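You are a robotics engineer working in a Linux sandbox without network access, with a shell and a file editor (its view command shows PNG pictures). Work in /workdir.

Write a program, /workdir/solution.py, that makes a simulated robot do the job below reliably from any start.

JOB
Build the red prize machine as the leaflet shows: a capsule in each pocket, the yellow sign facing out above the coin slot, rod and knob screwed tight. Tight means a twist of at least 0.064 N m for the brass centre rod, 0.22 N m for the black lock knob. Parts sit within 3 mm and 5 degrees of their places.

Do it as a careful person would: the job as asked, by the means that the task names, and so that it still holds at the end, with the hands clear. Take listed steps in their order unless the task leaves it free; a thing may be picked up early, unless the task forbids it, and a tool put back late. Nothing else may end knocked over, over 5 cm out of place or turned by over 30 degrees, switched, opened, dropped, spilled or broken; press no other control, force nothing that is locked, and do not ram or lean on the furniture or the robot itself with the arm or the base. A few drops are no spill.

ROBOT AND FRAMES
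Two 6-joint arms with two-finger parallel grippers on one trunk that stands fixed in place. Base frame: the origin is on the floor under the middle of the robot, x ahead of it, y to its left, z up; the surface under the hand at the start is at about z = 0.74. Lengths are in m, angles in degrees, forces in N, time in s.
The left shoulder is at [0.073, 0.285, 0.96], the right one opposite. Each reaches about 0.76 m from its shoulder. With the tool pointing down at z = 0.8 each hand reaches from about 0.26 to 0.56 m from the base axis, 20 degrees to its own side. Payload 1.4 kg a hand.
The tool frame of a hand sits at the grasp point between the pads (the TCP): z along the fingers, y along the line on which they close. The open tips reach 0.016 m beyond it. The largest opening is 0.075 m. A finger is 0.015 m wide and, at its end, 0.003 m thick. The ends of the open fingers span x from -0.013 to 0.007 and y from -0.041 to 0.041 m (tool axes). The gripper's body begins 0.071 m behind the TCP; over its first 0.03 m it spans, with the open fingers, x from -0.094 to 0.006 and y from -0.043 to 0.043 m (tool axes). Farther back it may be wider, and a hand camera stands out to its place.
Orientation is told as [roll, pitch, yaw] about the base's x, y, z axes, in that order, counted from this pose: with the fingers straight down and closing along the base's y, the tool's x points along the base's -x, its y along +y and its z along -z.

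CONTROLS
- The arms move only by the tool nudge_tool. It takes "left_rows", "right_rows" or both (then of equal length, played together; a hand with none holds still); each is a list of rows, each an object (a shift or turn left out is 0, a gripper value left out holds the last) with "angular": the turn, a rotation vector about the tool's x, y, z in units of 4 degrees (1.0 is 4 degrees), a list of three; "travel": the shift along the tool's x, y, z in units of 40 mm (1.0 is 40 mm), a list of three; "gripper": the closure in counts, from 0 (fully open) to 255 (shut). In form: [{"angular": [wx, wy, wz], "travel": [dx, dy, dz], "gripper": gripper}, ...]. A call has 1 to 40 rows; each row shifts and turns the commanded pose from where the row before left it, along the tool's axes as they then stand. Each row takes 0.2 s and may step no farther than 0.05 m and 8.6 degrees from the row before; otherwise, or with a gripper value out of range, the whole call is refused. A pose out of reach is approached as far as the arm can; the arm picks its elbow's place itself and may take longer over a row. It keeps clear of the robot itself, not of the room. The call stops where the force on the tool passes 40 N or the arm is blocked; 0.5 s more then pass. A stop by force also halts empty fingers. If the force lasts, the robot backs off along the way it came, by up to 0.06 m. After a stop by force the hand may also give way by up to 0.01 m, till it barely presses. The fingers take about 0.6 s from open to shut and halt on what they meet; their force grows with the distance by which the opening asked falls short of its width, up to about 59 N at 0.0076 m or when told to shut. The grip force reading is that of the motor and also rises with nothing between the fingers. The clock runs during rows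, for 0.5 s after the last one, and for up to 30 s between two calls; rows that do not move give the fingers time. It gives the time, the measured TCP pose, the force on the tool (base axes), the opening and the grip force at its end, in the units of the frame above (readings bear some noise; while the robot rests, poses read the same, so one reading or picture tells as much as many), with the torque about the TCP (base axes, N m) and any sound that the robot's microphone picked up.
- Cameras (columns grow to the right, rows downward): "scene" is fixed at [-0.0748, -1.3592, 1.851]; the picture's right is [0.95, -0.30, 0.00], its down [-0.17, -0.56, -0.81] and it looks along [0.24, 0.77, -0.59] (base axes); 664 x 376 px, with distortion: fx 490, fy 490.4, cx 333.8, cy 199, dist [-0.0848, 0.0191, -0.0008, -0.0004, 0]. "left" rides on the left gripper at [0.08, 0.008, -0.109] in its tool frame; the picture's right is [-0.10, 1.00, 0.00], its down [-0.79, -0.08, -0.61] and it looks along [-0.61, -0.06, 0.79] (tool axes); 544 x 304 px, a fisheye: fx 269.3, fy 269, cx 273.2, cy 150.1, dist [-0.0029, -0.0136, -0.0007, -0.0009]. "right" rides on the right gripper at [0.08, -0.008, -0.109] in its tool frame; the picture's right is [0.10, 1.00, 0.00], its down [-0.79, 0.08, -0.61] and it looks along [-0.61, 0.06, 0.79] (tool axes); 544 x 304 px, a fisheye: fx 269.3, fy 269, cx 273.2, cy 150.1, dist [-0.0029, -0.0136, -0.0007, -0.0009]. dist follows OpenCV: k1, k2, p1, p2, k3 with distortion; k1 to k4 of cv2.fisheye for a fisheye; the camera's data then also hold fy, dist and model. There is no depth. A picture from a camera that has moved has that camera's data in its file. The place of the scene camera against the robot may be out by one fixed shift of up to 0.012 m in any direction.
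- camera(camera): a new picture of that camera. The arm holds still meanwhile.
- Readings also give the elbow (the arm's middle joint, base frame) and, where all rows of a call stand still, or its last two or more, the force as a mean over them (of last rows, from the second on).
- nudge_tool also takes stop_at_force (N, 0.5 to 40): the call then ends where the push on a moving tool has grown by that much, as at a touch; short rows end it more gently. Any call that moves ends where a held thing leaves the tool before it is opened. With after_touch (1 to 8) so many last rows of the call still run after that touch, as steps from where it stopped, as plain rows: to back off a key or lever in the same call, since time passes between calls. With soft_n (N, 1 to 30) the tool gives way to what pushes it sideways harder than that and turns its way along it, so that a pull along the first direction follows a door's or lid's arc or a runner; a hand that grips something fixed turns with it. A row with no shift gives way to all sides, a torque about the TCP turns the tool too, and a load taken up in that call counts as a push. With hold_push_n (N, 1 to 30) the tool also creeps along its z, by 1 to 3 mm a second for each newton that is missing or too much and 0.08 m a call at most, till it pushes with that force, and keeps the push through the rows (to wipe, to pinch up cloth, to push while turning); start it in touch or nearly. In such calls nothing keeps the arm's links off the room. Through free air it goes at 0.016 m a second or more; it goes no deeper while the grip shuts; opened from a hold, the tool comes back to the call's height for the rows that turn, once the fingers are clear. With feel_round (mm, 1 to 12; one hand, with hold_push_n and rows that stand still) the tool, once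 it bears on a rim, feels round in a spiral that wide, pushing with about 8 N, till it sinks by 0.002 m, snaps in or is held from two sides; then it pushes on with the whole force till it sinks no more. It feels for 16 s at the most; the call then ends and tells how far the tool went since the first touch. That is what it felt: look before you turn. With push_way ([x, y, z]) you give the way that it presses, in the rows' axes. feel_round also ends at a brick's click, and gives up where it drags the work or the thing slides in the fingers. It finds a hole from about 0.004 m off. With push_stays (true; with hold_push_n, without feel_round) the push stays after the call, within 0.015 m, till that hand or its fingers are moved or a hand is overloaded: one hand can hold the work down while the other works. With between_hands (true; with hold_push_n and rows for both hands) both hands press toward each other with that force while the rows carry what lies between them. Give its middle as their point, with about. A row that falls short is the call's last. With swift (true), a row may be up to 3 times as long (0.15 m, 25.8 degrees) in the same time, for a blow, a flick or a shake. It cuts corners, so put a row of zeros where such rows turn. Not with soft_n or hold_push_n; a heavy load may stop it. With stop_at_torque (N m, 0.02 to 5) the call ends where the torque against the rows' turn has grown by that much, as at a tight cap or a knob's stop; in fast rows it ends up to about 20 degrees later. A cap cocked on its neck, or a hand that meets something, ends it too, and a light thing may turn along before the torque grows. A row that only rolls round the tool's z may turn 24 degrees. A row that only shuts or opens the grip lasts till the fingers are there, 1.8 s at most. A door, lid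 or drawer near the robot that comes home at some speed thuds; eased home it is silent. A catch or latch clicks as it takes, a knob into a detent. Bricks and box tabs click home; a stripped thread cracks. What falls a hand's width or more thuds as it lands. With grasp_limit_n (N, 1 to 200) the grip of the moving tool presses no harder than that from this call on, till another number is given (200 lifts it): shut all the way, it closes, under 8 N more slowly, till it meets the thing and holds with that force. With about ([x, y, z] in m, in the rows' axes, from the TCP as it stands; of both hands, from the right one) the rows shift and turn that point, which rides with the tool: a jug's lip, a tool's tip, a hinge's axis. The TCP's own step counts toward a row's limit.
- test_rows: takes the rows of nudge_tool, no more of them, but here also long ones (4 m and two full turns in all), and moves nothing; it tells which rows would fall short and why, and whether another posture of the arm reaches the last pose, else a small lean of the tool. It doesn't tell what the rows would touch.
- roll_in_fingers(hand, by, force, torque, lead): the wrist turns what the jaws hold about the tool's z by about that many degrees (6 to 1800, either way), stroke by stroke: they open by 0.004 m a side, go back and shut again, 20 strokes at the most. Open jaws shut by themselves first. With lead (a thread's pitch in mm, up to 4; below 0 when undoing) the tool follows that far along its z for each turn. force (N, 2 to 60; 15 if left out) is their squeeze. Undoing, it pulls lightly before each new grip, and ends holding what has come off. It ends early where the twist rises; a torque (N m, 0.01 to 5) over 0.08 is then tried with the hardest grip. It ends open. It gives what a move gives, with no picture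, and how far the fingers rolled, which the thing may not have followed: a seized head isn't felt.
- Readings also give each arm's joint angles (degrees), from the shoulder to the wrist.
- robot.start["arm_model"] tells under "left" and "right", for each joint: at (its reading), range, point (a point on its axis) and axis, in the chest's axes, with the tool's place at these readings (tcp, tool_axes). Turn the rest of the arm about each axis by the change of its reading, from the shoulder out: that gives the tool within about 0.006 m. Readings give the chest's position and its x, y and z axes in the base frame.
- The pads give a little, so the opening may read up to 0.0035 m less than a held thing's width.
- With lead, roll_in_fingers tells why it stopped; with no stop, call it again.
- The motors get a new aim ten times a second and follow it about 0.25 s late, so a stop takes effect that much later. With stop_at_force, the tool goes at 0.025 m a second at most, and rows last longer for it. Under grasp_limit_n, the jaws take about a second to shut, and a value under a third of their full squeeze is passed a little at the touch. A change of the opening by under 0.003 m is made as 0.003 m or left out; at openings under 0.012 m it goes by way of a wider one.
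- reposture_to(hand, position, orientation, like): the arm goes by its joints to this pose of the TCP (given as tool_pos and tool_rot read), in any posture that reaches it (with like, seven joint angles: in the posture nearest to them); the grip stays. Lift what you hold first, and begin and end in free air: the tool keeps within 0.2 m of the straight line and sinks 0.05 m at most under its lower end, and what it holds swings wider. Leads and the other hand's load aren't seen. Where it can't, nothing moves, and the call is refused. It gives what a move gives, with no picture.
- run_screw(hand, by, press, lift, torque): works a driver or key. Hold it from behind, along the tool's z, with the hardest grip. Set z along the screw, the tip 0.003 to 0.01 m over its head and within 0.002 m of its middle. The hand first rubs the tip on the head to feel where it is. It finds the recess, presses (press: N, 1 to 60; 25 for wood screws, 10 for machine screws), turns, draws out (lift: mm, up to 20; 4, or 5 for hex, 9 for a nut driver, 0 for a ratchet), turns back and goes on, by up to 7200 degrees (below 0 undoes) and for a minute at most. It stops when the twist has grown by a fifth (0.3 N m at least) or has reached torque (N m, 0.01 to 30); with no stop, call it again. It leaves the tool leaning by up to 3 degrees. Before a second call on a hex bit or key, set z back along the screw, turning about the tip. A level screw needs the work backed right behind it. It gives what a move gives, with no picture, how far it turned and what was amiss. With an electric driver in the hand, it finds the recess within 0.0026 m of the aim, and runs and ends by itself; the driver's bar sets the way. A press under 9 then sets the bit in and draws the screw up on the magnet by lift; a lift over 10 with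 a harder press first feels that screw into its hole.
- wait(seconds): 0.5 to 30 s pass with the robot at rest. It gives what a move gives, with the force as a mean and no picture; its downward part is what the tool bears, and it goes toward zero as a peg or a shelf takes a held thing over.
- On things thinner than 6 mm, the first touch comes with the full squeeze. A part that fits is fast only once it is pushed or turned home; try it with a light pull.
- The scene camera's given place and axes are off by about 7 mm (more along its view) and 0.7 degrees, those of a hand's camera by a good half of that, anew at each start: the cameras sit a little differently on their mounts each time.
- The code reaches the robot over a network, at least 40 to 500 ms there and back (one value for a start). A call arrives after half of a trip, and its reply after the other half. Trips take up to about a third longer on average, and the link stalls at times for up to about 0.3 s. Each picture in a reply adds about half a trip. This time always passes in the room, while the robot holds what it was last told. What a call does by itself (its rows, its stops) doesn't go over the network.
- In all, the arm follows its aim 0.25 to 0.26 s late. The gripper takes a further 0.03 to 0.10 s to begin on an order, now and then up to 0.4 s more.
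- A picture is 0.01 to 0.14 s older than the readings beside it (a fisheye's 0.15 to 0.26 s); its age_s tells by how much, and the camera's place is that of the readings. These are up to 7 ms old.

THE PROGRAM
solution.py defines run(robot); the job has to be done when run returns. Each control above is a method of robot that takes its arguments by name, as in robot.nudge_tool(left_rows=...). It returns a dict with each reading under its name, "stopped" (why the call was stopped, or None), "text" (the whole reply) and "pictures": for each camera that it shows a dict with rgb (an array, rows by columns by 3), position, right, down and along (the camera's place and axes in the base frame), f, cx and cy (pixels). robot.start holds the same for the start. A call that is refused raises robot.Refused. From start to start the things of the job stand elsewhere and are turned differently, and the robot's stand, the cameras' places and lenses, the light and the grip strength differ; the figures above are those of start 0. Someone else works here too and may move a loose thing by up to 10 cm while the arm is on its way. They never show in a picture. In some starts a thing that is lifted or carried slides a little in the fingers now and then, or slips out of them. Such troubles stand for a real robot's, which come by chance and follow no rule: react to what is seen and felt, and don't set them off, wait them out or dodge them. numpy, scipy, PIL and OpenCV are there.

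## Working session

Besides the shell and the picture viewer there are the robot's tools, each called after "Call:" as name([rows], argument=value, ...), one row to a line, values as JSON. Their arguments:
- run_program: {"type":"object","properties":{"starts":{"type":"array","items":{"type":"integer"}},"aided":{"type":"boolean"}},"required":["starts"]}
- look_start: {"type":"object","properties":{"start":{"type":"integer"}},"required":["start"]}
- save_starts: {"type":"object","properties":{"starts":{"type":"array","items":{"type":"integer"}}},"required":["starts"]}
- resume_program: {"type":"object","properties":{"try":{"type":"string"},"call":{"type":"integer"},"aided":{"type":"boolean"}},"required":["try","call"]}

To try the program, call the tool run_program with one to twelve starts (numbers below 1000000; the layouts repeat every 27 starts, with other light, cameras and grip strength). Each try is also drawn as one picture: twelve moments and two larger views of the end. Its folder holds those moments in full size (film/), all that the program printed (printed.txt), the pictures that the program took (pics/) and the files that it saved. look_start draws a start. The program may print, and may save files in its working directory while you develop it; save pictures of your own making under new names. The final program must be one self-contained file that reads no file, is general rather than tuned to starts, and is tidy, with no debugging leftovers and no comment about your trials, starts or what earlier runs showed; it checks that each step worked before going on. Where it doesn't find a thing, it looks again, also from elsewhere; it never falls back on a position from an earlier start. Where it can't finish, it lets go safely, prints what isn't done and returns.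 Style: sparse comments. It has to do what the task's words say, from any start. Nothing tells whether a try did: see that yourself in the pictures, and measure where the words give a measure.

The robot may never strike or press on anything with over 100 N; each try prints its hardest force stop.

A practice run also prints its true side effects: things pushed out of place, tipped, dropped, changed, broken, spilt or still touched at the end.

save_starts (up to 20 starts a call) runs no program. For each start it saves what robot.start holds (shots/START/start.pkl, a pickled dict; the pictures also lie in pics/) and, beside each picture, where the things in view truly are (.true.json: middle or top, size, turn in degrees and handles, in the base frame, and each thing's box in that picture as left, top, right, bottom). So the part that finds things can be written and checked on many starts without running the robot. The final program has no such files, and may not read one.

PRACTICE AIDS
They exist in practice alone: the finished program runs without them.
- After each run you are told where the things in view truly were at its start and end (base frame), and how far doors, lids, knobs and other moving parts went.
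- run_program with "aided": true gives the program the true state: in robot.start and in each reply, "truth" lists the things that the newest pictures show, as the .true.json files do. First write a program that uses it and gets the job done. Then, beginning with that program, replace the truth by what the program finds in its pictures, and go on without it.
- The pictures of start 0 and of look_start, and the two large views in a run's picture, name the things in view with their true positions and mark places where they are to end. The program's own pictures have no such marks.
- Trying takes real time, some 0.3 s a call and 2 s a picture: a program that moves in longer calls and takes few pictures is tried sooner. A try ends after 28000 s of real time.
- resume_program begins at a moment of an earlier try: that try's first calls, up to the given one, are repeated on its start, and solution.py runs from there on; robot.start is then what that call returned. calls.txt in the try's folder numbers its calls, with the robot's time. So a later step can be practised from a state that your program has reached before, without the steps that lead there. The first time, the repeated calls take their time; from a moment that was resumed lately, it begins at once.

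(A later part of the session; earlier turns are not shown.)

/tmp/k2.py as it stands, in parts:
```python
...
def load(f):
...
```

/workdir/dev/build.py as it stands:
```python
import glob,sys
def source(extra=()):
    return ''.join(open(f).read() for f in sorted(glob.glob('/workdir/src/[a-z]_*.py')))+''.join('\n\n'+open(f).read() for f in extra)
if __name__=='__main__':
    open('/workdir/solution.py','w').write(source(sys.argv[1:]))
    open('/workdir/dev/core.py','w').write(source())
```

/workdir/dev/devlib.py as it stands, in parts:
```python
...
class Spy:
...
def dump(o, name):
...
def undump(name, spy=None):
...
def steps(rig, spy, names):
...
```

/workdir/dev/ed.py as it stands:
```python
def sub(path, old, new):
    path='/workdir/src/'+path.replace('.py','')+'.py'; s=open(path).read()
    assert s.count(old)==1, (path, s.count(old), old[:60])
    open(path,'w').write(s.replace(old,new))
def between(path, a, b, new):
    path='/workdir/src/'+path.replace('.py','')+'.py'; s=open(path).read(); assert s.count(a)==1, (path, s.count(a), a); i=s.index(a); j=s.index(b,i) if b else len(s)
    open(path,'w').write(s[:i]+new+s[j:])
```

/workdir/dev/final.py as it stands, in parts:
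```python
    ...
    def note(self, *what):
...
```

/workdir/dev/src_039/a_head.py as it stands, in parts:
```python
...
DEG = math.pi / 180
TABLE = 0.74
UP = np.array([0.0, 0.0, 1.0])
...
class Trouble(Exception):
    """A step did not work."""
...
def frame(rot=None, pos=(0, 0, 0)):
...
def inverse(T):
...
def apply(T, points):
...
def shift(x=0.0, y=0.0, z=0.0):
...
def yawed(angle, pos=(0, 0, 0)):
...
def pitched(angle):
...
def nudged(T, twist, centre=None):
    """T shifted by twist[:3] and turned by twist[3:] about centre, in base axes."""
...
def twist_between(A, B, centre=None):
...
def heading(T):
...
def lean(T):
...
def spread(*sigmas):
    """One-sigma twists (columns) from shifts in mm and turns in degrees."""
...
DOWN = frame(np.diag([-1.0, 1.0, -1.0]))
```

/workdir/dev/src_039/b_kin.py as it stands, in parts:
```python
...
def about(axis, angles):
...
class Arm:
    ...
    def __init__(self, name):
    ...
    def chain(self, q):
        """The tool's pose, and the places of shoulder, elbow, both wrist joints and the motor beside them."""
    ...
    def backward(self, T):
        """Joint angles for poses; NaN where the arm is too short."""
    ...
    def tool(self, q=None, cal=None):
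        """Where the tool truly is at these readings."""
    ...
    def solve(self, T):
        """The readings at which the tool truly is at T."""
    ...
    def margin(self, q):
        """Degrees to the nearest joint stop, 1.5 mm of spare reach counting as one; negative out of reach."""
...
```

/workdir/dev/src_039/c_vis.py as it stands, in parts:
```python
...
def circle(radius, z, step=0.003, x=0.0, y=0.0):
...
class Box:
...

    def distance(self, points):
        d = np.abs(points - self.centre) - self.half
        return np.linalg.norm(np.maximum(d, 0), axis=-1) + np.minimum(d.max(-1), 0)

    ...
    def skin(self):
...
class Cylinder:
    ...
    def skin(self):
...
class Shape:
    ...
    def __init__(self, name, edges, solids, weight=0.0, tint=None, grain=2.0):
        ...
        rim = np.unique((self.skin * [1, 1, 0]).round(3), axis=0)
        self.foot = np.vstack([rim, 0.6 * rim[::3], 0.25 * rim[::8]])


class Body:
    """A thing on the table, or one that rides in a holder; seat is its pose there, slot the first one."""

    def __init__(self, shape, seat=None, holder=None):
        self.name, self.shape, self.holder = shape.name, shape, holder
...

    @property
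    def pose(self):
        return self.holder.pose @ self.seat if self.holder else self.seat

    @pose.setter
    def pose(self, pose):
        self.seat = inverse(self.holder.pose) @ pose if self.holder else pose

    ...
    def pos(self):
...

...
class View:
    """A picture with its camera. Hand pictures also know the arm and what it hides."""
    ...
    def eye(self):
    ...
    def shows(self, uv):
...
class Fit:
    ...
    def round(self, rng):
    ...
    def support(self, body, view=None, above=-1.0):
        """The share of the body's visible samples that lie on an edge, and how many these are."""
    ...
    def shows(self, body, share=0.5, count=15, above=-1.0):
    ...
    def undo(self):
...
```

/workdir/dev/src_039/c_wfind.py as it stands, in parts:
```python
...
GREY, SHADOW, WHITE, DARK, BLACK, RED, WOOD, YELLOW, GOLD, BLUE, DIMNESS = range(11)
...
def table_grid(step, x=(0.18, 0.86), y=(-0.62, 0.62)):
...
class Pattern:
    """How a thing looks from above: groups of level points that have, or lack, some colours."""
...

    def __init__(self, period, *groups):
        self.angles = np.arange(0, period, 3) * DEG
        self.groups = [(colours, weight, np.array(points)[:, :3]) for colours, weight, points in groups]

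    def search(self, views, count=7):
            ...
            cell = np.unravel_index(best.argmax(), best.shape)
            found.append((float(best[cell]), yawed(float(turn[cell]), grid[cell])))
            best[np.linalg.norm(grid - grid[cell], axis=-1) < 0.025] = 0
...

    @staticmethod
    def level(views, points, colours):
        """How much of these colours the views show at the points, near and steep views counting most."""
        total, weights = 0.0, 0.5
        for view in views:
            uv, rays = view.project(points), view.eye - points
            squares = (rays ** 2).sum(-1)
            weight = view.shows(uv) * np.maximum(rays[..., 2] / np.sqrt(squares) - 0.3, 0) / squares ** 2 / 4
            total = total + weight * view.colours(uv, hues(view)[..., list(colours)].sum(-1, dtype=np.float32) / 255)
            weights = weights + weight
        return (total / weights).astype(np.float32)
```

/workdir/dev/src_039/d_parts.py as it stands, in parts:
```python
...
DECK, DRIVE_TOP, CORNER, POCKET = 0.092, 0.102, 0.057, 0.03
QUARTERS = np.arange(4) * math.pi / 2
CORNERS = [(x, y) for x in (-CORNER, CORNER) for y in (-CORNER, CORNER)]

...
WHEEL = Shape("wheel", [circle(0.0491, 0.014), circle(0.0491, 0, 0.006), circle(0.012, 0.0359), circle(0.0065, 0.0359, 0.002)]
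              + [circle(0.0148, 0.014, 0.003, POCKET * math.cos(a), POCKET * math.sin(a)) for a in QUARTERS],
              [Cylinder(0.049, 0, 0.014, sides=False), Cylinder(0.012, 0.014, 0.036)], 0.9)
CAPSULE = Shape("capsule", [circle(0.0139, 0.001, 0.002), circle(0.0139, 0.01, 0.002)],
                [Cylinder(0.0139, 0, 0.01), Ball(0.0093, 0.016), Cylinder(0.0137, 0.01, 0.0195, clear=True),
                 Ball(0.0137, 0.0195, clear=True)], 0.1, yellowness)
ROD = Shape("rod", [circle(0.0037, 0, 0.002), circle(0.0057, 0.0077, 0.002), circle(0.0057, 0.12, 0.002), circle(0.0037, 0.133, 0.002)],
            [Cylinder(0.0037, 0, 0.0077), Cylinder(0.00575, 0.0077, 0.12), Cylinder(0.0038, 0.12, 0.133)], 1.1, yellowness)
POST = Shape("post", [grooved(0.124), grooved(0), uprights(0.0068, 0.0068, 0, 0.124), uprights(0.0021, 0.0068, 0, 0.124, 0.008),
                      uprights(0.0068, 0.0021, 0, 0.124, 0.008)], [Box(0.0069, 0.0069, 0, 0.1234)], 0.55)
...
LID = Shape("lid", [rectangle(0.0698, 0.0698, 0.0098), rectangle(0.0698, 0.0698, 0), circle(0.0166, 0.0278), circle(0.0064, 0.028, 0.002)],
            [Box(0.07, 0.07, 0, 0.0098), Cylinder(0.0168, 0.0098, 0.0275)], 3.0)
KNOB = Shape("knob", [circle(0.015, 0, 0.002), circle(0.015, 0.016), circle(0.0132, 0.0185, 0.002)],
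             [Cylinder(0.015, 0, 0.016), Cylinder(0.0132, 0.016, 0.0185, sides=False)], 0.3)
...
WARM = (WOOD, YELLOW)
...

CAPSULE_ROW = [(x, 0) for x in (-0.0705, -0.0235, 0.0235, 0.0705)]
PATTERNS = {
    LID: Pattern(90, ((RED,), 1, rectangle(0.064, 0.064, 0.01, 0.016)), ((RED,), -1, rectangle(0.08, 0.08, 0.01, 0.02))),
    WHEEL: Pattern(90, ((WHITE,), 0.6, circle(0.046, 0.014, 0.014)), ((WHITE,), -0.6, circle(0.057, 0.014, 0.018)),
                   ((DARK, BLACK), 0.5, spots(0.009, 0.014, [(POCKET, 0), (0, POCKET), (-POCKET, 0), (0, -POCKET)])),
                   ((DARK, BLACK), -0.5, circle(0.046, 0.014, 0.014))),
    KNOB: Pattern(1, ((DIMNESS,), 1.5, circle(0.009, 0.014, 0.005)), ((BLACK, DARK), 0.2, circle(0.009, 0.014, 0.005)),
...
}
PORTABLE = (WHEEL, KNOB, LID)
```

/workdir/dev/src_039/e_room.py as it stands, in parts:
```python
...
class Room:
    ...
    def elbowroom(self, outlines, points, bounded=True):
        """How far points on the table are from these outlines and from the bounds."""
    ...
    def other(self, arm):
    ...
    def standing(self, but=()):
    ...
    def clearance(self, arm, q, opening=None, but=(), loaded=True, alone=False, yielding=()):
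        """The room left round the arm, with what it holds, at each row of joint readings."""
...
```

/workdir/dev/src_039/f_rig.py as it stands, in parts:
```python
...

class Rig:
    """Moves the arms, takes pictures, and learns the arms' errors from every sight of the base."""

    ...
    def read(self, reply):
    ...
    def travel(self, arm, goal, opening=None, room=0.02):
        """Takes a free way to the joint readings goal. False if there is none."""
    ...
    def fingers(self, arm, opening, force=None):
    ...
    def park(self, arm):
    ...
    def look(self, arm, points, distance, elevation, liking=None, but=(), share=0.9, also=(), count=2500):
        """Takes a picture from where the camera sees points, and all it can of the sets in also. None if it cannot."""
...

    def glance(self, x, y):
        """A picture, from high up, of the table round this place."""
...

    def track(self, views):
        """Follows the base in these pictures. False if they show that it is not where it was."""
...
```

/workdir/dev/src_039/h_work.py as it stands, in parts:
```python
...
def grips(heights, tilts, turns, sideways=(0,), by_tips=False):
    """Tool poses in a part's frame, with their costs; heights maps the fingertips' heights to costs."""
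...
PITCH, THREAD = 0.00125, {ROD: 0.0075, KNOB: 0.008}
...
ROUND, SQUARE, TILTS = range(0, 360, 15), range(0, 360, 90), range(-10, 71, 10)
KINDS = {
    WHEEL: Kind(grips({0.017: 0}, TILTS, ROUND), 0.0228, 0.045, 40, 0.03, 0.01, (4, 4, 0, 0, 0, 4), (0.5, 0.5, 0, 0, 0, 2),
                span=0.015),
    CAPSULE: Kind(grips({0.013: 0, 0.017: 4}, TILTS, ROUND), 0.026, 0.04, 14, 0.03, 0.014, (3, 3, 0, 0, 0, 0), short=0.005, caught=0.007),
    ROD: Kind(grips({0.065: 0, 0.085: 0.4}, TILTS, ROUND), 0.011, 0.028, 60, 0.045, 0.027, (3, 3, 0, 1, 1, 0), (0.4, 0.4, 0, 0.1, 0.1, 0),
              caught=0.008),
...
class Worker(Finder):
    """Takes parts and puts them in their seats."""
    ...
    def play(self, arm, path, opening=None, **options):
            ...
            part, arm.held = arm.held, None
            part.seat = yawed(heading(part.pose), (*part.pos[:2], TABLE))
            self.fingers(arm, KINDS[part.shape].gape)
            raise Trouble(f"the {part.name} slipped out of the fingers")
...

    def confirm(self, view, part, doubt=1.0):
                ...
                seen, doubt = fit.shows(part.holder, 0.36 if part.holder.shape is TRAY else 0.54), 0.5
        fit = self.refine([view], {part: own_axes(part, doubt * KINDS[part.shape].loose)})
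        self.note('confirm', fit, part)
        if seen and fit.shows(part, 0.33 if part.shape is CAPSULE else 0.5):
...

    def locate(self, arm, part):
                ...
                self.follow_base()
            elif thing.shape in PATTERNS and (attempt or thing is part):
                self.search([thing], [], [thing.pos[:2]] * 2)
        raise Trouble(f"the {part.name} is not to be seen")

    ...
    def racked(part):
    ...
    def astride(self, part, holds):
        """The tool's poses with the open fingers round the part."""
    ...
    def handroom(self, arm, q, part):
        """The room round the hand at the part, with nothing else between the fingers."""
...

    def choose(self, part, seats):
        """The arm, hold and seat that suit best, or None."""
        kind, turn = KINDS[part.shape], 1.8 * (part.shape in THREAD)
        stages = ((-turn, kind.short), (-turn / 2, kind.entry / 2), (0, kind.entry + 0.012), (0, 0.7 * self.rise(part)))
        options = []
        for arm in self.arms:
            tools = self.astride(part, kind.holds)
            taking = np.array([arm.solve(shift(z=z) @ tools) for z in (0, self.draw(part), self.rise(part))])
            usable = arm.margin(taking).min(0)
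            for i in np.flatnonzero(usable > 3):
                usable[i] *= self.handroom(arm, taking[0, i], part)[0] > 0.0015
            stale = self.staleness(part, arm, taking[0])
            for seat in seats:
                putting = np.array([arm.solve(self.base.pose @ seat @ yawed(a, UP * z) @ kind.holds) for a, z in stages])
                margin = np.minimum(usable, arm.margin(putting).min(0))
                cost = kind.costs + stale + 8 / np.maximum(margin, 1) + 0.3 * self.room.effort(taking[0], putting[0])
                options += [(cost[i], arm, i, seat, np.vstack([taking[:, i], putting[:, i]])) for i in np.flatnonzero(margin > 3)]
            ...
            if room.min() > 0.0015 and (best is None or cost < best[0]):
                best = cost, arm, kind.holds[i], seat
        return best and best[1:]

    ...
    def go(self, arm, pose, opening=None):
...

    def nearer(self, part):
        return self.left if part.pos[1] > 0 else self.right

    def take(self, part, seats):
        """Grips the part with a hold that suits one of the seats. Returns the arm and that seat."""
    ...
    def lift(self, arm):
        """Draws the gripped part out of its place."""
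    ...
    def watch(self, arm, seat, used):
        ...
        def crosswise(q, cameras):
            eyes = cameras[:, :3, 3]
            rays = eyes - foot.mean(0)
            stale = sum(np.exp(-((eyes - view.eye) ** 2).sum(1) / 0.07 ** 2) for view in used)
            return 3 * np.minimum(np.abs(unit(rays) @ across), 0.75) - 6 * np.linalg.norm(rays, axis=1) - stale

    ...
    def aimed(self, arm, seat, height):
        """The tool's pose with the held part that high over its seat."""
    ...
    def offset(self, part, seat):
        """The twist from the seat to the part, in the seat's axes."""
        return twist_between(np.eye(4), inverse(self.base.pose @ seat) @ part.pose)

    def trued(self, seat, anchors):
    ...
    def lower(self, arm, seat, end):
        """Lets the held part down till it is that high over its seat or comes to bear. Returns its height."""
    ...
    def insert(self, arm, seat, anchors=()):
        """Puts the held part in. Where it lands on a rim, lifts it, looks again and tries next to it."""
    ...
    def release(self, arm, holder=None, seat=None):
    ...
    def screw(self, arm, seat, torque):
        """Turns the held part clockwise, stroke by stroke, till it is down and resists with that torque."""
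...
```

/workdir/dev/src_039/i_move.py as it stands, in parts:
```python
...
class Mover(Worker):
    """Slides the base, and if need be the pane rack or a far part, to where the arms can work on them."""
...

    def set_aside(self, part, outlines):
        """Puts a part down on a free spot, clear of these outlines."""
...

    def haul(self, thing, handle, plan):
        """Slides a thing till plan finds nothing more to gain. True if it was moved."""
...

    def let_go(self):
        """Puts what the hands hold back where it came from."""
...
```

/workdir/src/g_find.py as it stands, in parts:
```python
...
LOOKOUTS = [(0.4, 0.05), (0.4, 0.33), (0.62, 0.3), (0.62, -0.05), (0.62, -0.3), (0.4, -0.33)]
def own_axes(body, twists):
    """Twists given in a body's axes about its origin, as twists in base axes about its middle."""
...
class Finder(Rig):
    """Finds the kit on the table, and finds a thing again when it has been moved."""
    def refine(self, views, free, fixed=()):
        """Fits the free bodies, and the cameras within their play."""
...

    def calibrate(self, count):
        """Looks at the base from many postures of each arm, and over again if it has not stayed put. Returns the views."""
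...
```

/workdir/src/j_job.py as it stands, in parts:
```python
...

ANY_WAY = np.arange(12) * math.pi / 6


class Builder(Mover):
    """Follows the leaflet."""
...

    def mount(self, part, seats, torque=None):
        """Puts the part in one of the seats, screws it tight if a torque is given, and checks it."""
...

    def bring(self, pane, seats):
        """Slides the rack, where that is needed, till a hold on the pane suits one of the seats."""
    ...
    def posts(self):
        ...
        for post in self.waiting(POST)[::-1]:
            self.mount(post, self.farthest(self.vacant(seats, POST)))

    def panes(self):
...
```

View /tmp/a.png

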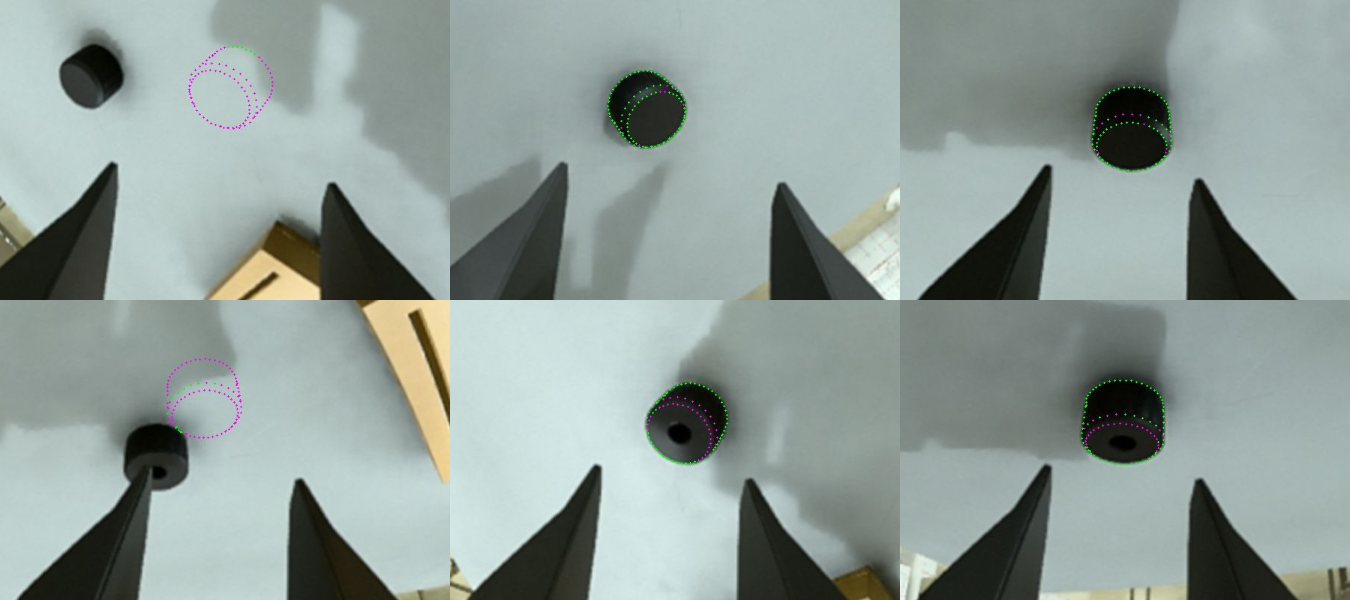

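```bash
cd /workdir && cat > /tmp/e1.py <<'EOF'
exec(open('/workdir/dev/ed.py').read())
# ---- shapes and patterns
sub('c_vis', '''    def distance(self, points):
        local = apply(inverse(self.pose), points)
''', '''    @property
    def fallen(self):
        return lean(self.pose) > 40 * DEG

    def distance(self, points):
        local = apply(inverse(self.pose), points)
''')
sub('c_vis', '''        self.foot = np.vstack([rim, 0.6 * rim[::3], 0.25 * rim[::8]])
''', '''        self.foot = np.vstack([rim, 0.6 * rim[::3], 0.25 * rim[::8]])

    def resting(self, tilt):
        """Its pose with its middle over the origin, tipped by that many degrees toward its own x."""
        pose = pitched(tilt * DEG) @ shift(z=-self.height / 2)
        return shift(z=-apply(pose, self.skin)[:, 2].min()) @ pose
''')
sub('c_wfind', '''    def __init__(self, period, *groups):
        self.angles = np.arange(0, period, 3) * DEG
''', '''    def __init__(self, period, *groups, rest=frame()):
        self.angles, self.rest = np.arange(0, period, 3) * DEG, rest
''')
sub('c_wfind', '''yawed(float(turn[cell]), grid[cell])))''', '''yawed(float(turn[cell]), grid[cell]) @ self.rest))''')
sub('d_parts', '''QUARTERS = np.arange(4) * math.pi / 2
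''', '''QUARTERS, ANY_WAY = np.arange(4) * math.pi / 2, np.arange(12) * math.pi / 6
''')
sub('j_job', '''ANY_WAY = np.arange(12) * math.pi / 6


class''', '''class''')
sub('d_parts', '''[circle(0.015, 0, 0.002), circle(0.015, 0.016), circle(0.0132, 0.0185, 0.002)]''',
    '''[circle(0.004, 0, 0.002), circle(0.015, 0, 0.002), circle(0.015, 0.016), circle(0.0132, 0.0185, 0.002)]''')
sub('d_parts', '''CAPSULE_ROW = [''', '''def streak(shape, colours, weight, tilt):
    """The pattern of a fallen stick: these colours along it, and neither beside it nor beyond its ends."""
    rest = shape.resting(tilt)
    groups = [(-0.1, [(0, 0, z)]) for z in (-0.01, shape.height + 0.01)]
    for z in np.linspace(0.006, shape.height - 0.006, 7):
        groups += [(1 / 7, [(0, -0.002, z), (0, 0.002, z)]), (-1 / 7, [(0, -0.015, z), (0, 0.015, z)])]
    return Pattern(360, *[(colours, weight * share, apply(rest, points)) for share, points in groups], rest=rest)


CAPSULE_ROW = [''')
sub('d_parts', '''PORTABLE = (WHEEL, KNOB, LID)
''', '''STRAYS = {CAPSULE: [Pattern(1, ((*WARM, GOLD), 1, circle(0.006, 0.014)), ((*WARM, GOLD), -1, circle(0.024, 0.014, 0.012)))],
          KNOB: [PATTERNS[KNOB]],
          POST: [streak(POST, (DIMNESS,), 3, tilt) for tilt in (90, 82, 74, 66)],
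          ROD: [streak(ROD, (GOLD, YELLOW), 1.3, tilt) for tilt in (90, 82, 74, 66)]}
PORTABLE = (WHEEL, KNOB, LID)
''')
# ---- finding
between('f_rig', '    def glance(self, x, y):', '    def track(', '''    def glance(self, x, y, used=()):
        """A picture, from high up, of the table round this place."""
        def liking(q, cameras):
            return np.abs(cameras[:, 1, 0]) + self.room.rng.uniform(0, 0.4, len(q)) - crowding(cameras, used, 0.15)

        for arm in sorted((arm for arm in self.arms if not arm.held), key=lambda arm: -y * arm.side):
            self.park(self.room.other(arm))
            view = self.look(arm, np.array([[x, y, TABLE]]), (0.3, 0.46), (48, 88), liking, share=0)
            if view:
                return [view]
        return []

''')
sub('f_rig', '''class Rig:
''', '''def crowding(cameras, views, reach):
    """For each camera pose, about how many of the views were taken within reach of it."""
    return sum(np.exp(-((cameras[:, :3, 3] - view.eye) ** 2).sum(1) / reach ** 2) for view in views)


class Rig:
''')
sub('h_work', '''            eyes = cameras[:, :3, 3]
            rays = eyes - foot.mean(0)
            stale = sum(np.exp(-((eyes - view.eye) ** 2).sum(1) / 0.07 ** 2) for view in used)
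''', '''            rays, stale = cameras[:, :3, 3] - foot.mean(0), crowding(cameras, used, 0.07)
''')
sub('g_find', '''    def calibrate(self, count):''', '''    @staticmethod
    def attitudes(shape, pose):
        """The ways in which a part may lie where its pattern shows."""
        if shape in (POST, ROD):
            return [pose, pose @ frame(about(0, math.pi), UP * shape.height)]
        ways = [(0, 0), (180, 0)] + [(90, angle) for angle in ANY_WAY]
        return [yawed(angle, (*apply(pose, shape.middle)[:2], TABLE + 0.001)) @ shape.resting(tilt) for tilt, angle in ways]

    def make_out(self, part, views, poses):
        """Fits a stray part near each of the poses, and keeps the best fit. False if none is good."""
        found, turn = [], 0.22 / part.shape.size
        for pose in itertools.chain(*(self.attitudes(part.shape, pose) for pose in poses)):
            part.pose, slant = pose, 3 * (part.shape in (POST, ROD))
            if all(other.distance(part.middle) > 0.002 for other in self.room.standing([part])):
                some = self.clearest(views, part)
                fits = [self.refine(some, {part: doubt * spread(4, 4, 1.5 + slant, slant, slant, turn)}) for doubt in (1, 0.4)]
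                if fits[1].shows(part, 0.4 if part.shape is CAPSULE else 0.55, 30):
                    found.append((fits[1].support(part)[0], shift(z=max(TABLE - part.skin[:, 2].min(), 0)) @ part.pose))
                fits[0].undo()
        if found:
            part.pose = max(found, key=lambda entry: entry[0])[1]
        self.note('STRAY', (views, poses, found), part)
        return bool(found)

    def close_ups(self, part):
        """Pictures of the part from three sides."""
        def liking(q, cameras):
            return -5 * np.linalg.norm(cameras[:, :3, 3] - part.middle, axis=1) - crowding(cameras, views, 0.1)

        arm, views = self.nearer(part), []
        self.park(self.room.other(arm))
        for share in (0.9, 0.7, 0.5):
            view = self.look(arm, part.skin, (0.16, 0.34), (40, 85), liking, [part], share, [part.skin], 5000)
            views += [view] if view else []
        return views

    def find_stray(self, part):
        """Searches for a small part that has left its place and may have fallen over. False if none is seen."""
        before, here, views = (part.holder, part.seat), part.pos[:2], []
        for places in ([here] * 3, self.room.rng.normal(here, 0.06, (3, 2)), LOOKOUTS) if part.shape in STRAYS else ():
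            for place in places:
                views += self.glance(*place, views)
            poses = [pose for pattern in STRAYS[part.shape] if views for score, pose in pattern.search(views) if score > 0.25]
            part.holder, part.seat = None, part.pose
            if self.make_out(part, views, poses) and self.make_out(part, self.close_ups(part) or views, [part.pose]):
                return True
            part.holder, part.seat = before
        return False

    def nearer(self, part):
        return self.left if part.pos[1] > 0 else self.right

    def calibrate(self, count):''')
sub('h_work', '''    def nearer(self, part):
        return self.left if part.pos[1] > 0 else self.right

''', '')
# ---- handling
sub('h_work', '''            part.seat = yawed(heading(part.pose), (*part.pos[:2], TABLE))
''', '''            below = yawed(heading(part.pose), (*part.pos[:2], TABLE))
            part.holder, part.seat = arm.source[:2]
            if np.linalg.norm(part.pos[:2] - below[:2, 3]) > 0.01:
                part.holder, part.seat = None, below
''')
sub('h_work', '''        fit = self.refine([view], {part: own_axes(part, doubt * KINDS[part.shape].loose)})
''', '''        loose = spread(3, 3, 0, 0, 0, 3) if part.fallen else own_axes(part, KINDS[part.shape].loose)
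        fit = self.refine([view], {part: doubt * loose})
''')
sub('h_work', '''            elif thing.shape in PATTERNS and (attempt or thing is part):
''', '''            elif attempt and (part.shape is CAPSULE or part.fallen):
                break
            elif thing.shape in PATTERNS and (attempt or thing is part and not part.fallen):
''')
sub('h_work', '''    def choose(self, part, seats):
        """The arm, hold and seat that suit best, or None."""
        kind, turn = KINDS[part.shape], 1.8 * (part.shape in THREAD)
''', '''    @staticmethod
    def holds(part):
        """The holds on the part as it stands or lies, and their costs."""
        if not part.fallen:
            return KINDS[part.shape].holds, KINDS[part.shape].costs
        along = np.array([0, -0.27, 0.27]) * part.shape.height
        tilt, turns, sideways = (90, (0, 180), along) if lean(part.pose) < 140 * DEG else (180, ROUND[::2], (0,))
        holds, costs = grips({0.002: 0, 0.0035: 1}, range(-60, 61, 10), turns, sideways)
        return inverse(part.shape.resting(tilt)) @ holds, costs

    def choose(self, part, seats):
        """The arm, hold and seat that suit best, or None."""
        kind, turn = KINDS[part.shape], 1.8 * (part.shape in THREAD and not part.fallen)
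        holds, costs = self.holds(part)
''')
sub('h_work', '''            tools = self.astride(part, kind.holds)
''', '''            tools = self.astride(part, holds)
''')
sub('h_work', '''arm.solve(self.base.pose @ seat @ yawed(a, UP * z) @ kind.holds)''', '''arm.solve(shift(z=z) @ self.base.pose @ seat @ yawed(a) @ holds)''')
sub('h_work', '''cost = kind.costs + stale''', '''cost = costs + stale''')
sub('h_work', '''best = cost, arm, kind.holds[i], seat''', '''best = cost, arm, holds[i], seat''')
sub('h_work', '''        """The twist from the seat to the part, in the seat's axes."""
        return twist_between(np.eye(4), inverse(self.base.pose @ seat) @ part.pose)
''', '''        """The twist from the seat to the part."""
        return twist_between(self.base.pose @ seat, part.pose)
''')
between('i_move', '    def set_aside(self, part, outlines):', '    def haul(', '''    def free_spots(self, part, radius, outlines=()):
        """Spots on the table, best first, that are that far from the other things and from these outlines."""
        spots = table_grid(0.02).reshape(-1, 3)
        room = self.room.elbowroom([*outlines, *(body.skin for body in self.room.standing([part]))], spots) - radius
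        cost = np.linalg.norm(spots - part.pos, axis=1) + 2 * np.maximum(spots[:, 0] - 0.5, 0) - 4 * np.minimum(room, 0.05)
        return spots[room > 0.012][np.argsort(cost[room > 0.012])]

    def put_down(self, part, poses):
        """Puts the part on the table in one of the poses. False if no hold suits."""
        seats = [inverse(self.base.pose) @ pose for pose in poses]
        if not self.choose(part, seats):
            return False
        arm, seat = self.take(part, seats)
        self.lift(arm)
        self.go(arm, self.aimed(arm, seat, 0.025))
        self.lower(arm, seat, 0.0)
        self.release(arm, None, self.base.pose @ seat)
        return True

    def set_aside(self, part, outlines):
        """Puts a part down on a free spot, clear of these outlines."""
        spots = self.free_spots(part, np.linalg.norm(part.shape.foot, axis=1).max(), outlines)
        for some in np.array_split(spots, 1 + len(spots) // 6)[:8]:
            if self.put_down(part, [yawed(heading(part.pose) + a, spot) for spot in some for a in (-0.7, 0, 0.7)]):
                return
        raise Trouble(f"no room to put the {part.name} aside")

    def turn_up(self, part, seats):
        """Stands a fallen part up, or lays it another way, so that a hold on it suits one of the seats."""
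        start, rolls = part.pose, ANY_WAY if lean(part.pose) > 140 * DEG else [0]
        for spot in np.tile(self.free_spots(part, 0.6 * part.shape.size)[:150], (3, 1)):
            for tilt in (90,) if part.shape in (POST, ROD) else (0, 90):
                part.pose = pose = yawed(self.room.rng.choice(ANY_WAY), spot) @ part.shape.resting(tilt)
                free = all(other.distance(part.skin).min() > 0.012 for other in self.room.standing([part]))
                good, part.pose = free and self.choose(part, seats), start
                if good and self.put_down(part, [pose @ yawed(roll) for roll in rolls]):
                    return
        raise Trouble(f"no hold on the fallen {part.name}")

''')
between('j_job', '    def mount(self, part, seats, torque=None):', '    def bring(', '''    def mount(self, part, seats, torque=None, others=()):
        """Puts the part in one of the seats, or if need be of the others, screws it tight if a torque is given, and checks it."""
        troubles = 0
        for _ in range(8):
            try:
                self.let_go()
                if troubles:
                    seats = self.retrieve(part, seats, others)
                threaded, fallen = torque and part.holder is self.base, part.fallen
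                if self.racked(part):
                    self.bring(part, seats)
                elif part.holder is None and part.shape in PORTABLE and not fallen:
                    self.draw_in(part, seats)
                arm, seat = self.take(part, [shift(z=(seats[0] - part.seat)[2, 3]) @ part.seat] if threaded else seats)
                if not threaded:
                    self.lift(arm)
                    seat = self.insert(arm, seat, self.anchors(part, seat))
                if torque and not fallen:
                    self.park(self.room.other(arm))
                    self.screw(arm, seat, torque)
                else:
                    self.release(arm, self.base, seat)
                if not (torque and fallen):
                    return self.inspect(arm, part)
            except Trouble as trouble:
                self.note('trouble %s' % trouble)
                troubles += 1
                if troubles > 4:
                    raise
        raise Trouble(f"the {part.name} does not stay in its place")

    def retrieve(self, part, seats, others):
        """Looks whether the part has strayed, and readies a fallen one to be taken. Returns the seats to try."""
        for _ in range(3):
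            if not (self.find_stray(part) and part.fallen) or self.choose(part, seats):
                break
            if self.choose(part, others):
                return others
            self.turn_up(part, seats)
        return seats

''')
sub('j_job', '''            self.mount(post, self.farthest(self.vacant(seats, POST)))
''', '''            self.mount(post, self.farthest(self.vacant(seats, POST)), others=self.vacant(seats, POST))
''')
EOF
python3 /tmp/e1.py && grep -n "trouble" dev/final.py; cat dev/final.py
```

```text
9:s = re.sub(r"except Trouble as trouble:\n( +)self\.note\(.*\n", "except Trouble:\n", s)
import re, sys, ast
sys.path.insert(0, '/workdir/dev')
from build import source
s = source()
s = s.replace('''
    def note(self, *what):
        pass
''', '')
s = re.sub(r"except Trouble as trouble:\n( +)self\.note\(.*\n", "except Trouble:\n", s)
s = ''.join(l for l in s.splitlines(True) if 'self.note(' not in l)
ast.parse(s)
open('/workdir/solution.py', 'w').write(s)
names = re.findall(r'\w+', s)
from collections import Counter
c = Counter(names)
tree = ast.parse(s)
defs = [n.name for n in ast.walk(tree) if isinstance(n, (ast.FunctionDef, ast.ClassDef))]
stores = [n.id for n in ast.walk(tree) if isinstance(n, ast.Name) and isinstance(n.ctx, ast.Store)]
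attrs = {n.attr for n in ast.walk(tree) if isinstance(n, ast.Attribute) and isinstance(n.ctx, ast.Store)}
loads = {n.attr for n in ast.walk(tree) if isinstance(n, ast.Attribute) and isinstance(n.ctx, ast.Load)}
print('once:', sorted({n for n in defs + stores if c[n] == 1}), 'attrs never read:', attrs - loads)
for f in ast.walk(tree):
    if isinstance(f, ast.FunctionDef):
        st = {n.id for n in ast.walk(f) if isinstance(n, ast.Name) and isinstance(n.ctx, ast.Store)} | {a.arg for a in f.args.args}
        ld = {n.id for n in ast.walk(f) if isinstance(n, ast.Name) and isinstance(n.ctx, ast.Load)}
        if st - ld - {'_', 'self'}: print('unused in', f.name, st - ld - {'_', 'self'})
print(len(s.splitlines()), 'lines; longest', max(map(len, s.splitlines())))
```

```bash
cd /workdir && cat > dev/y2.py <<'EOF'
_note = Finder.note
def note2_(self, tag, fit=None, part=None, off=None):
    if tag != 'STRAY': return _note(self, tag, fit, part, off)
    if not hasattr(self, 'robot') or self.robot is None: return
    views, poses, found = fit
    for v in views: v.keep = cv2.imencode('.png', v.rgb)[1]
    dump((self, part, views, poses, self.robot.truth), f't{self.robot.n:04d}.pkl')
    best = ' '.join('%.2f@%.0f' % (s, lean(p) / DEG) for s, p in sorted(found, key=lambda e: -e[0])[:5])
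    _note(self, f'stray {len(poses)} [{best}]', self.refine(self.clearest(views, part), {}, [part]) if found else None, part)
Finder.note = note2_
_lift = Worker.lift
def lift_(self, arm):
    _lift(self, arm)
    part, rng = arm.held, np.random.default_rng(self.robot.n)
    if part.shape in STRAYS and not getattr(part, 'dropped', False) and self.mounted(WHEEL):
        part.dropped = True
        if part.shape in (CAPSULE, POST) and rng.random() < 0.4: return
        stick = part.shape in (POST, ROD)
        for tries in range(600):
            a, b = rng.uniform(0, 2 * math.pi, 2)
            tilt = (rng.uniform(4, 20) if stick else rng.uniform(30, 150)) * DEG
            d = rng.uniform(0.012, 0.09)
            pose = nudged(arm.tool(), np.r_[d * math.cos(a), d * math.sin(a), rng.uniform(-0.03, 0.02), tilt * math.cos(b), tilt * math.sin(b), 0], part.middle)
            q = arm.solve(pose)
            if arm.margin(q) > 5 and self.room.clearance(arm, q, 0.06)[0] > 0.012 and (not stick or pose[0, 3] + 0.1 * math.sin(b) > 0.27) and self.travel(arm, q, room=0.01): break
        print(f'#{self.robot.n} DROP {part.name} tilt {tilt / DEG:.0f}')
        self.fingers(arm, 0.06)
Worker.lift = lift_
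_mount = Builder.mount
def mount_(self, part, *a, **k):
    try:
        _mount(self, part, *a, **k)
        if getattr(part, 'dropped', False): print(f'#{self.robot.n} DONE {part.name}')
    except Trouble as t:
        print(f'#{self.robot.n} FAIL {part.name}: {t}')
        if part.shape not in STRAYS: raise
        self.clear_away()
Builder.mount = mount_
@guarded
def run(robot):
    spy = Spy(robot); rig = Builder(spy)
    steps(rig, spy, 'prepare wheel capsules rod posts lid knob clear_away'.split())
EOF
cat > dev/smoke.py <<'EOF'
import glob, sys, time
src = ''.join(open(f).read() for f in sorted(glob.glob('/workdir/src/*.py'))) + open('/workdir/dev/devlib.py').read()
exec(src)
n, rig = undump('/workdir/runs/035_start114/ck_wheel.pkl')
for a in rig.arms: a.__dict__.setdefault('adrift', False)
Finder.note = lambda *a: None
import pickle
pics = pickle.load(open(sorted(glob.glob('/workdir/shots/*/start.pkl'))[0], 'rb'))['pictures']
def mk(self, *a, **k):
    v = View(pics['right']); v.arm = rig.right; v.joints = rig.right.backward(v.pose @ inverse(rig.right.mount)); return v
Rig.look = mk; Rig.park = lambda *a: None
def pd(self, part, poses):
    return bool(self.choose(part, [inverse(self.base.pose) @ p for p in poses]))
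Mover.put_down = pd
seats = {CAPSULE: [yawed(a) @ yawed(b, (POCKET, 0, DECK)) for a in QUARTERS for b in ANY_WAY], ROD: [yawed(a, UP * (DECK + 0.0095)) for a in ANY_WAY],
 POST: [yawed(a, (x, y, DECK - 0.024)) for x, y in CORNERS[:1] for a in QUARTERS], KNOB: [yawed(a, UP * (DECK + 0.13)) for a in ANY_WAY]}
for s in STRAYS:
    p = rig.every(s)[0]; t = time.time()
    print(s.name, rig.find_stray(p), '%.1f s' % (time.time() - t))
    old = p.holder, p.seat
    spot = rig.free_spots(p, 0.06)[0]
    p.holder = None
    for tilt in (90, 90, 90, 90) + (180,) * (s is KNOB):
        p.pose = yawed(rig.room.rng.uniform(0, 6.3), spot) @ s.resting(tilt); t = time.time()
        c = rig.choose(p, seats[s])
        try: rig.turn_up(p, seats[s]); ok = True
        except Trouble: ok = False
        print('  ', tilt, spot, c and (c[0].name, round(lean(c[1] @ DOWN) / DEG), c[1][:3, 3] * 1e3), ok, '%.1f s' % (time.time() - t))
    p.holder, p.seat = old
EOF
python3 dev/smoke.py
```

```text
Still running in the background as job /tmp/bash_jobs.1000/dda68564d348 (pid 5816).
```

```bash
cd /workdir && kill -- -$(cat /tmp/bash_jobs.1000/dda68564d348/pid); cat /tmp/bash_jobs.1000/dda68564d348/stdout; timeout 240 python3 -u dev/smoke.py
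```

```text
capsule True 3.9 s
   90 [0.48 0.14 0.74] None True 6.7 s
   90 [0.48 0.14 0.74] ('left', 60, array([-5.46, -0.  , 25.56])) True 7.3 s
   90 [0.48 0.14 0.74] ('left', 80, array([-5.07,  0.  , 25.56])) True 7.3 s
   90 [0.48 0.14 0.74] ('left', 60, array([-5.46, -0.  , 25.56])) True 7.6 s
knob False 10.1 s
   90 [ 0.52 -0.36  0.74] None True 1.0 s
   90 [ 0.52 -0.36  0.74] ('right', 70, array([-4.43,  0.  ,  9.25])) True 3.9 s
   90 [ 0.52 -0.36  0.74] None True 0.8 s
   90 [ 0.52 -0.36  0.74] ('right', 70, array([-4.43,  0.  ,  9.25])) True 1.6 s
```

```bash
cd /workdir && cat > /tmp/e2.py <<'EOF'
exec(open('/workdir/dev/ed.py').read())
between('h_work', "        along = np.array([0, -0.27", "        return inverse(part.shape.resting", '''        tilt, turns = (180, SQUARE) if lean(part.pose) > 140 * DEG else (90, (0, 180))
        holds, costs = grips({0.002: 0, 0.0035: 1}, range(-60, 61, 10), turns, np.array([0, -0.24, 0.24]) * part.shape.height)
''')
sub('h_work', '''            for i in np.flatnonzero(usable > 3):
                usable[i] *= self.handroom(arm, taking[0, i], part)[0] > 0.0015
''', '''            if usable.max() > 3:
                usable[usable > 3] *= self.handroom(arm, taking[0, usable > 3], part) > 0.0015
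''')
between('i_move', "        start, rolls = part.pose, ANY_WAY if", "                part.pose = pose =", '''        start, over = part.pose, lean(part.pose) > 140 * DEG
        for spot in np.resize(self.free_spots(part, 0.6 * part.shape.size)[:100], (200, 3)):
            for tilt in (90,) if over or part.shape in (POST, ROD) else (0, 90):
''')
sub('i_move', "for roll in rolls]):", "for roll in (QUARTERS if over else [0])]):")
EOF
python3 /tmp/e2.py; timeout 400 python3 -u dev/smoke.py
```

```text
capsule True 4.1 s
   90 [0.48 0.14 0.74] None True 6.5 s
   90 [0.48 0.14 0.74] None True 27.8 s
   90 [0.48 0.14 0.74] None True 14.4 s
   90 [0.48 0.14 0.74] None True 13.3 s
knob False 10.3 s
   90 [ 0.52 -0.36  0.74] ('right', 90, array([-3.  ,  0.  ,  9.25])) True 0.4 s
   90 [ 0.52 -0.36  0.74] None True 0.3 s
   90 [ 0.52 -0.36  0.74] ('right', 70, array([-4.43,  0.  ,  9.25])) True 0.5 s
   90 [ 0.52 -0.36  0.74] ('right', 70, array([-4.43,  0.  ,  9.25])) True 0.4 s
   180 [ 0.52 -0.36  0.74] None True 1.7 s
post True 3.9 s
   90 [ 0.48 -0.22  0.74] None True 0.4 s
   90 [ 0.48 -0.22  0.74] None True 0.4 s
   90 [ 0.48 -0.22  0.74] None True 1.5 s
   90 [ 0.48 -0.22  0.74] None True 0.7 s
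rod True 3.7 s
   90 [ 0.48 -0.22  0.74] ('right', 80, array([-13.22,   0.  ,  66.5 ])) True 0.3 s
   90 [ 0.48 -0.22  0.74] ('right', 80, array([-13.22,   0.  ,  66.5 ])) True 0.4 s
   90 [ 0.48 -0.22  0.74] None True 0.4 s
   90 [ 0.48 -0.22  0.74] None True 0.3 s
```

```bash
cd /workdir && sed -i 's/np.array(\[0, -0.24, 0.24\])/np.array([0, -0.27, 0.27])/' src/h_work.py && python3 dev/build.py dev/devlib.py dev/y2.py
```

```text
(no output)
```

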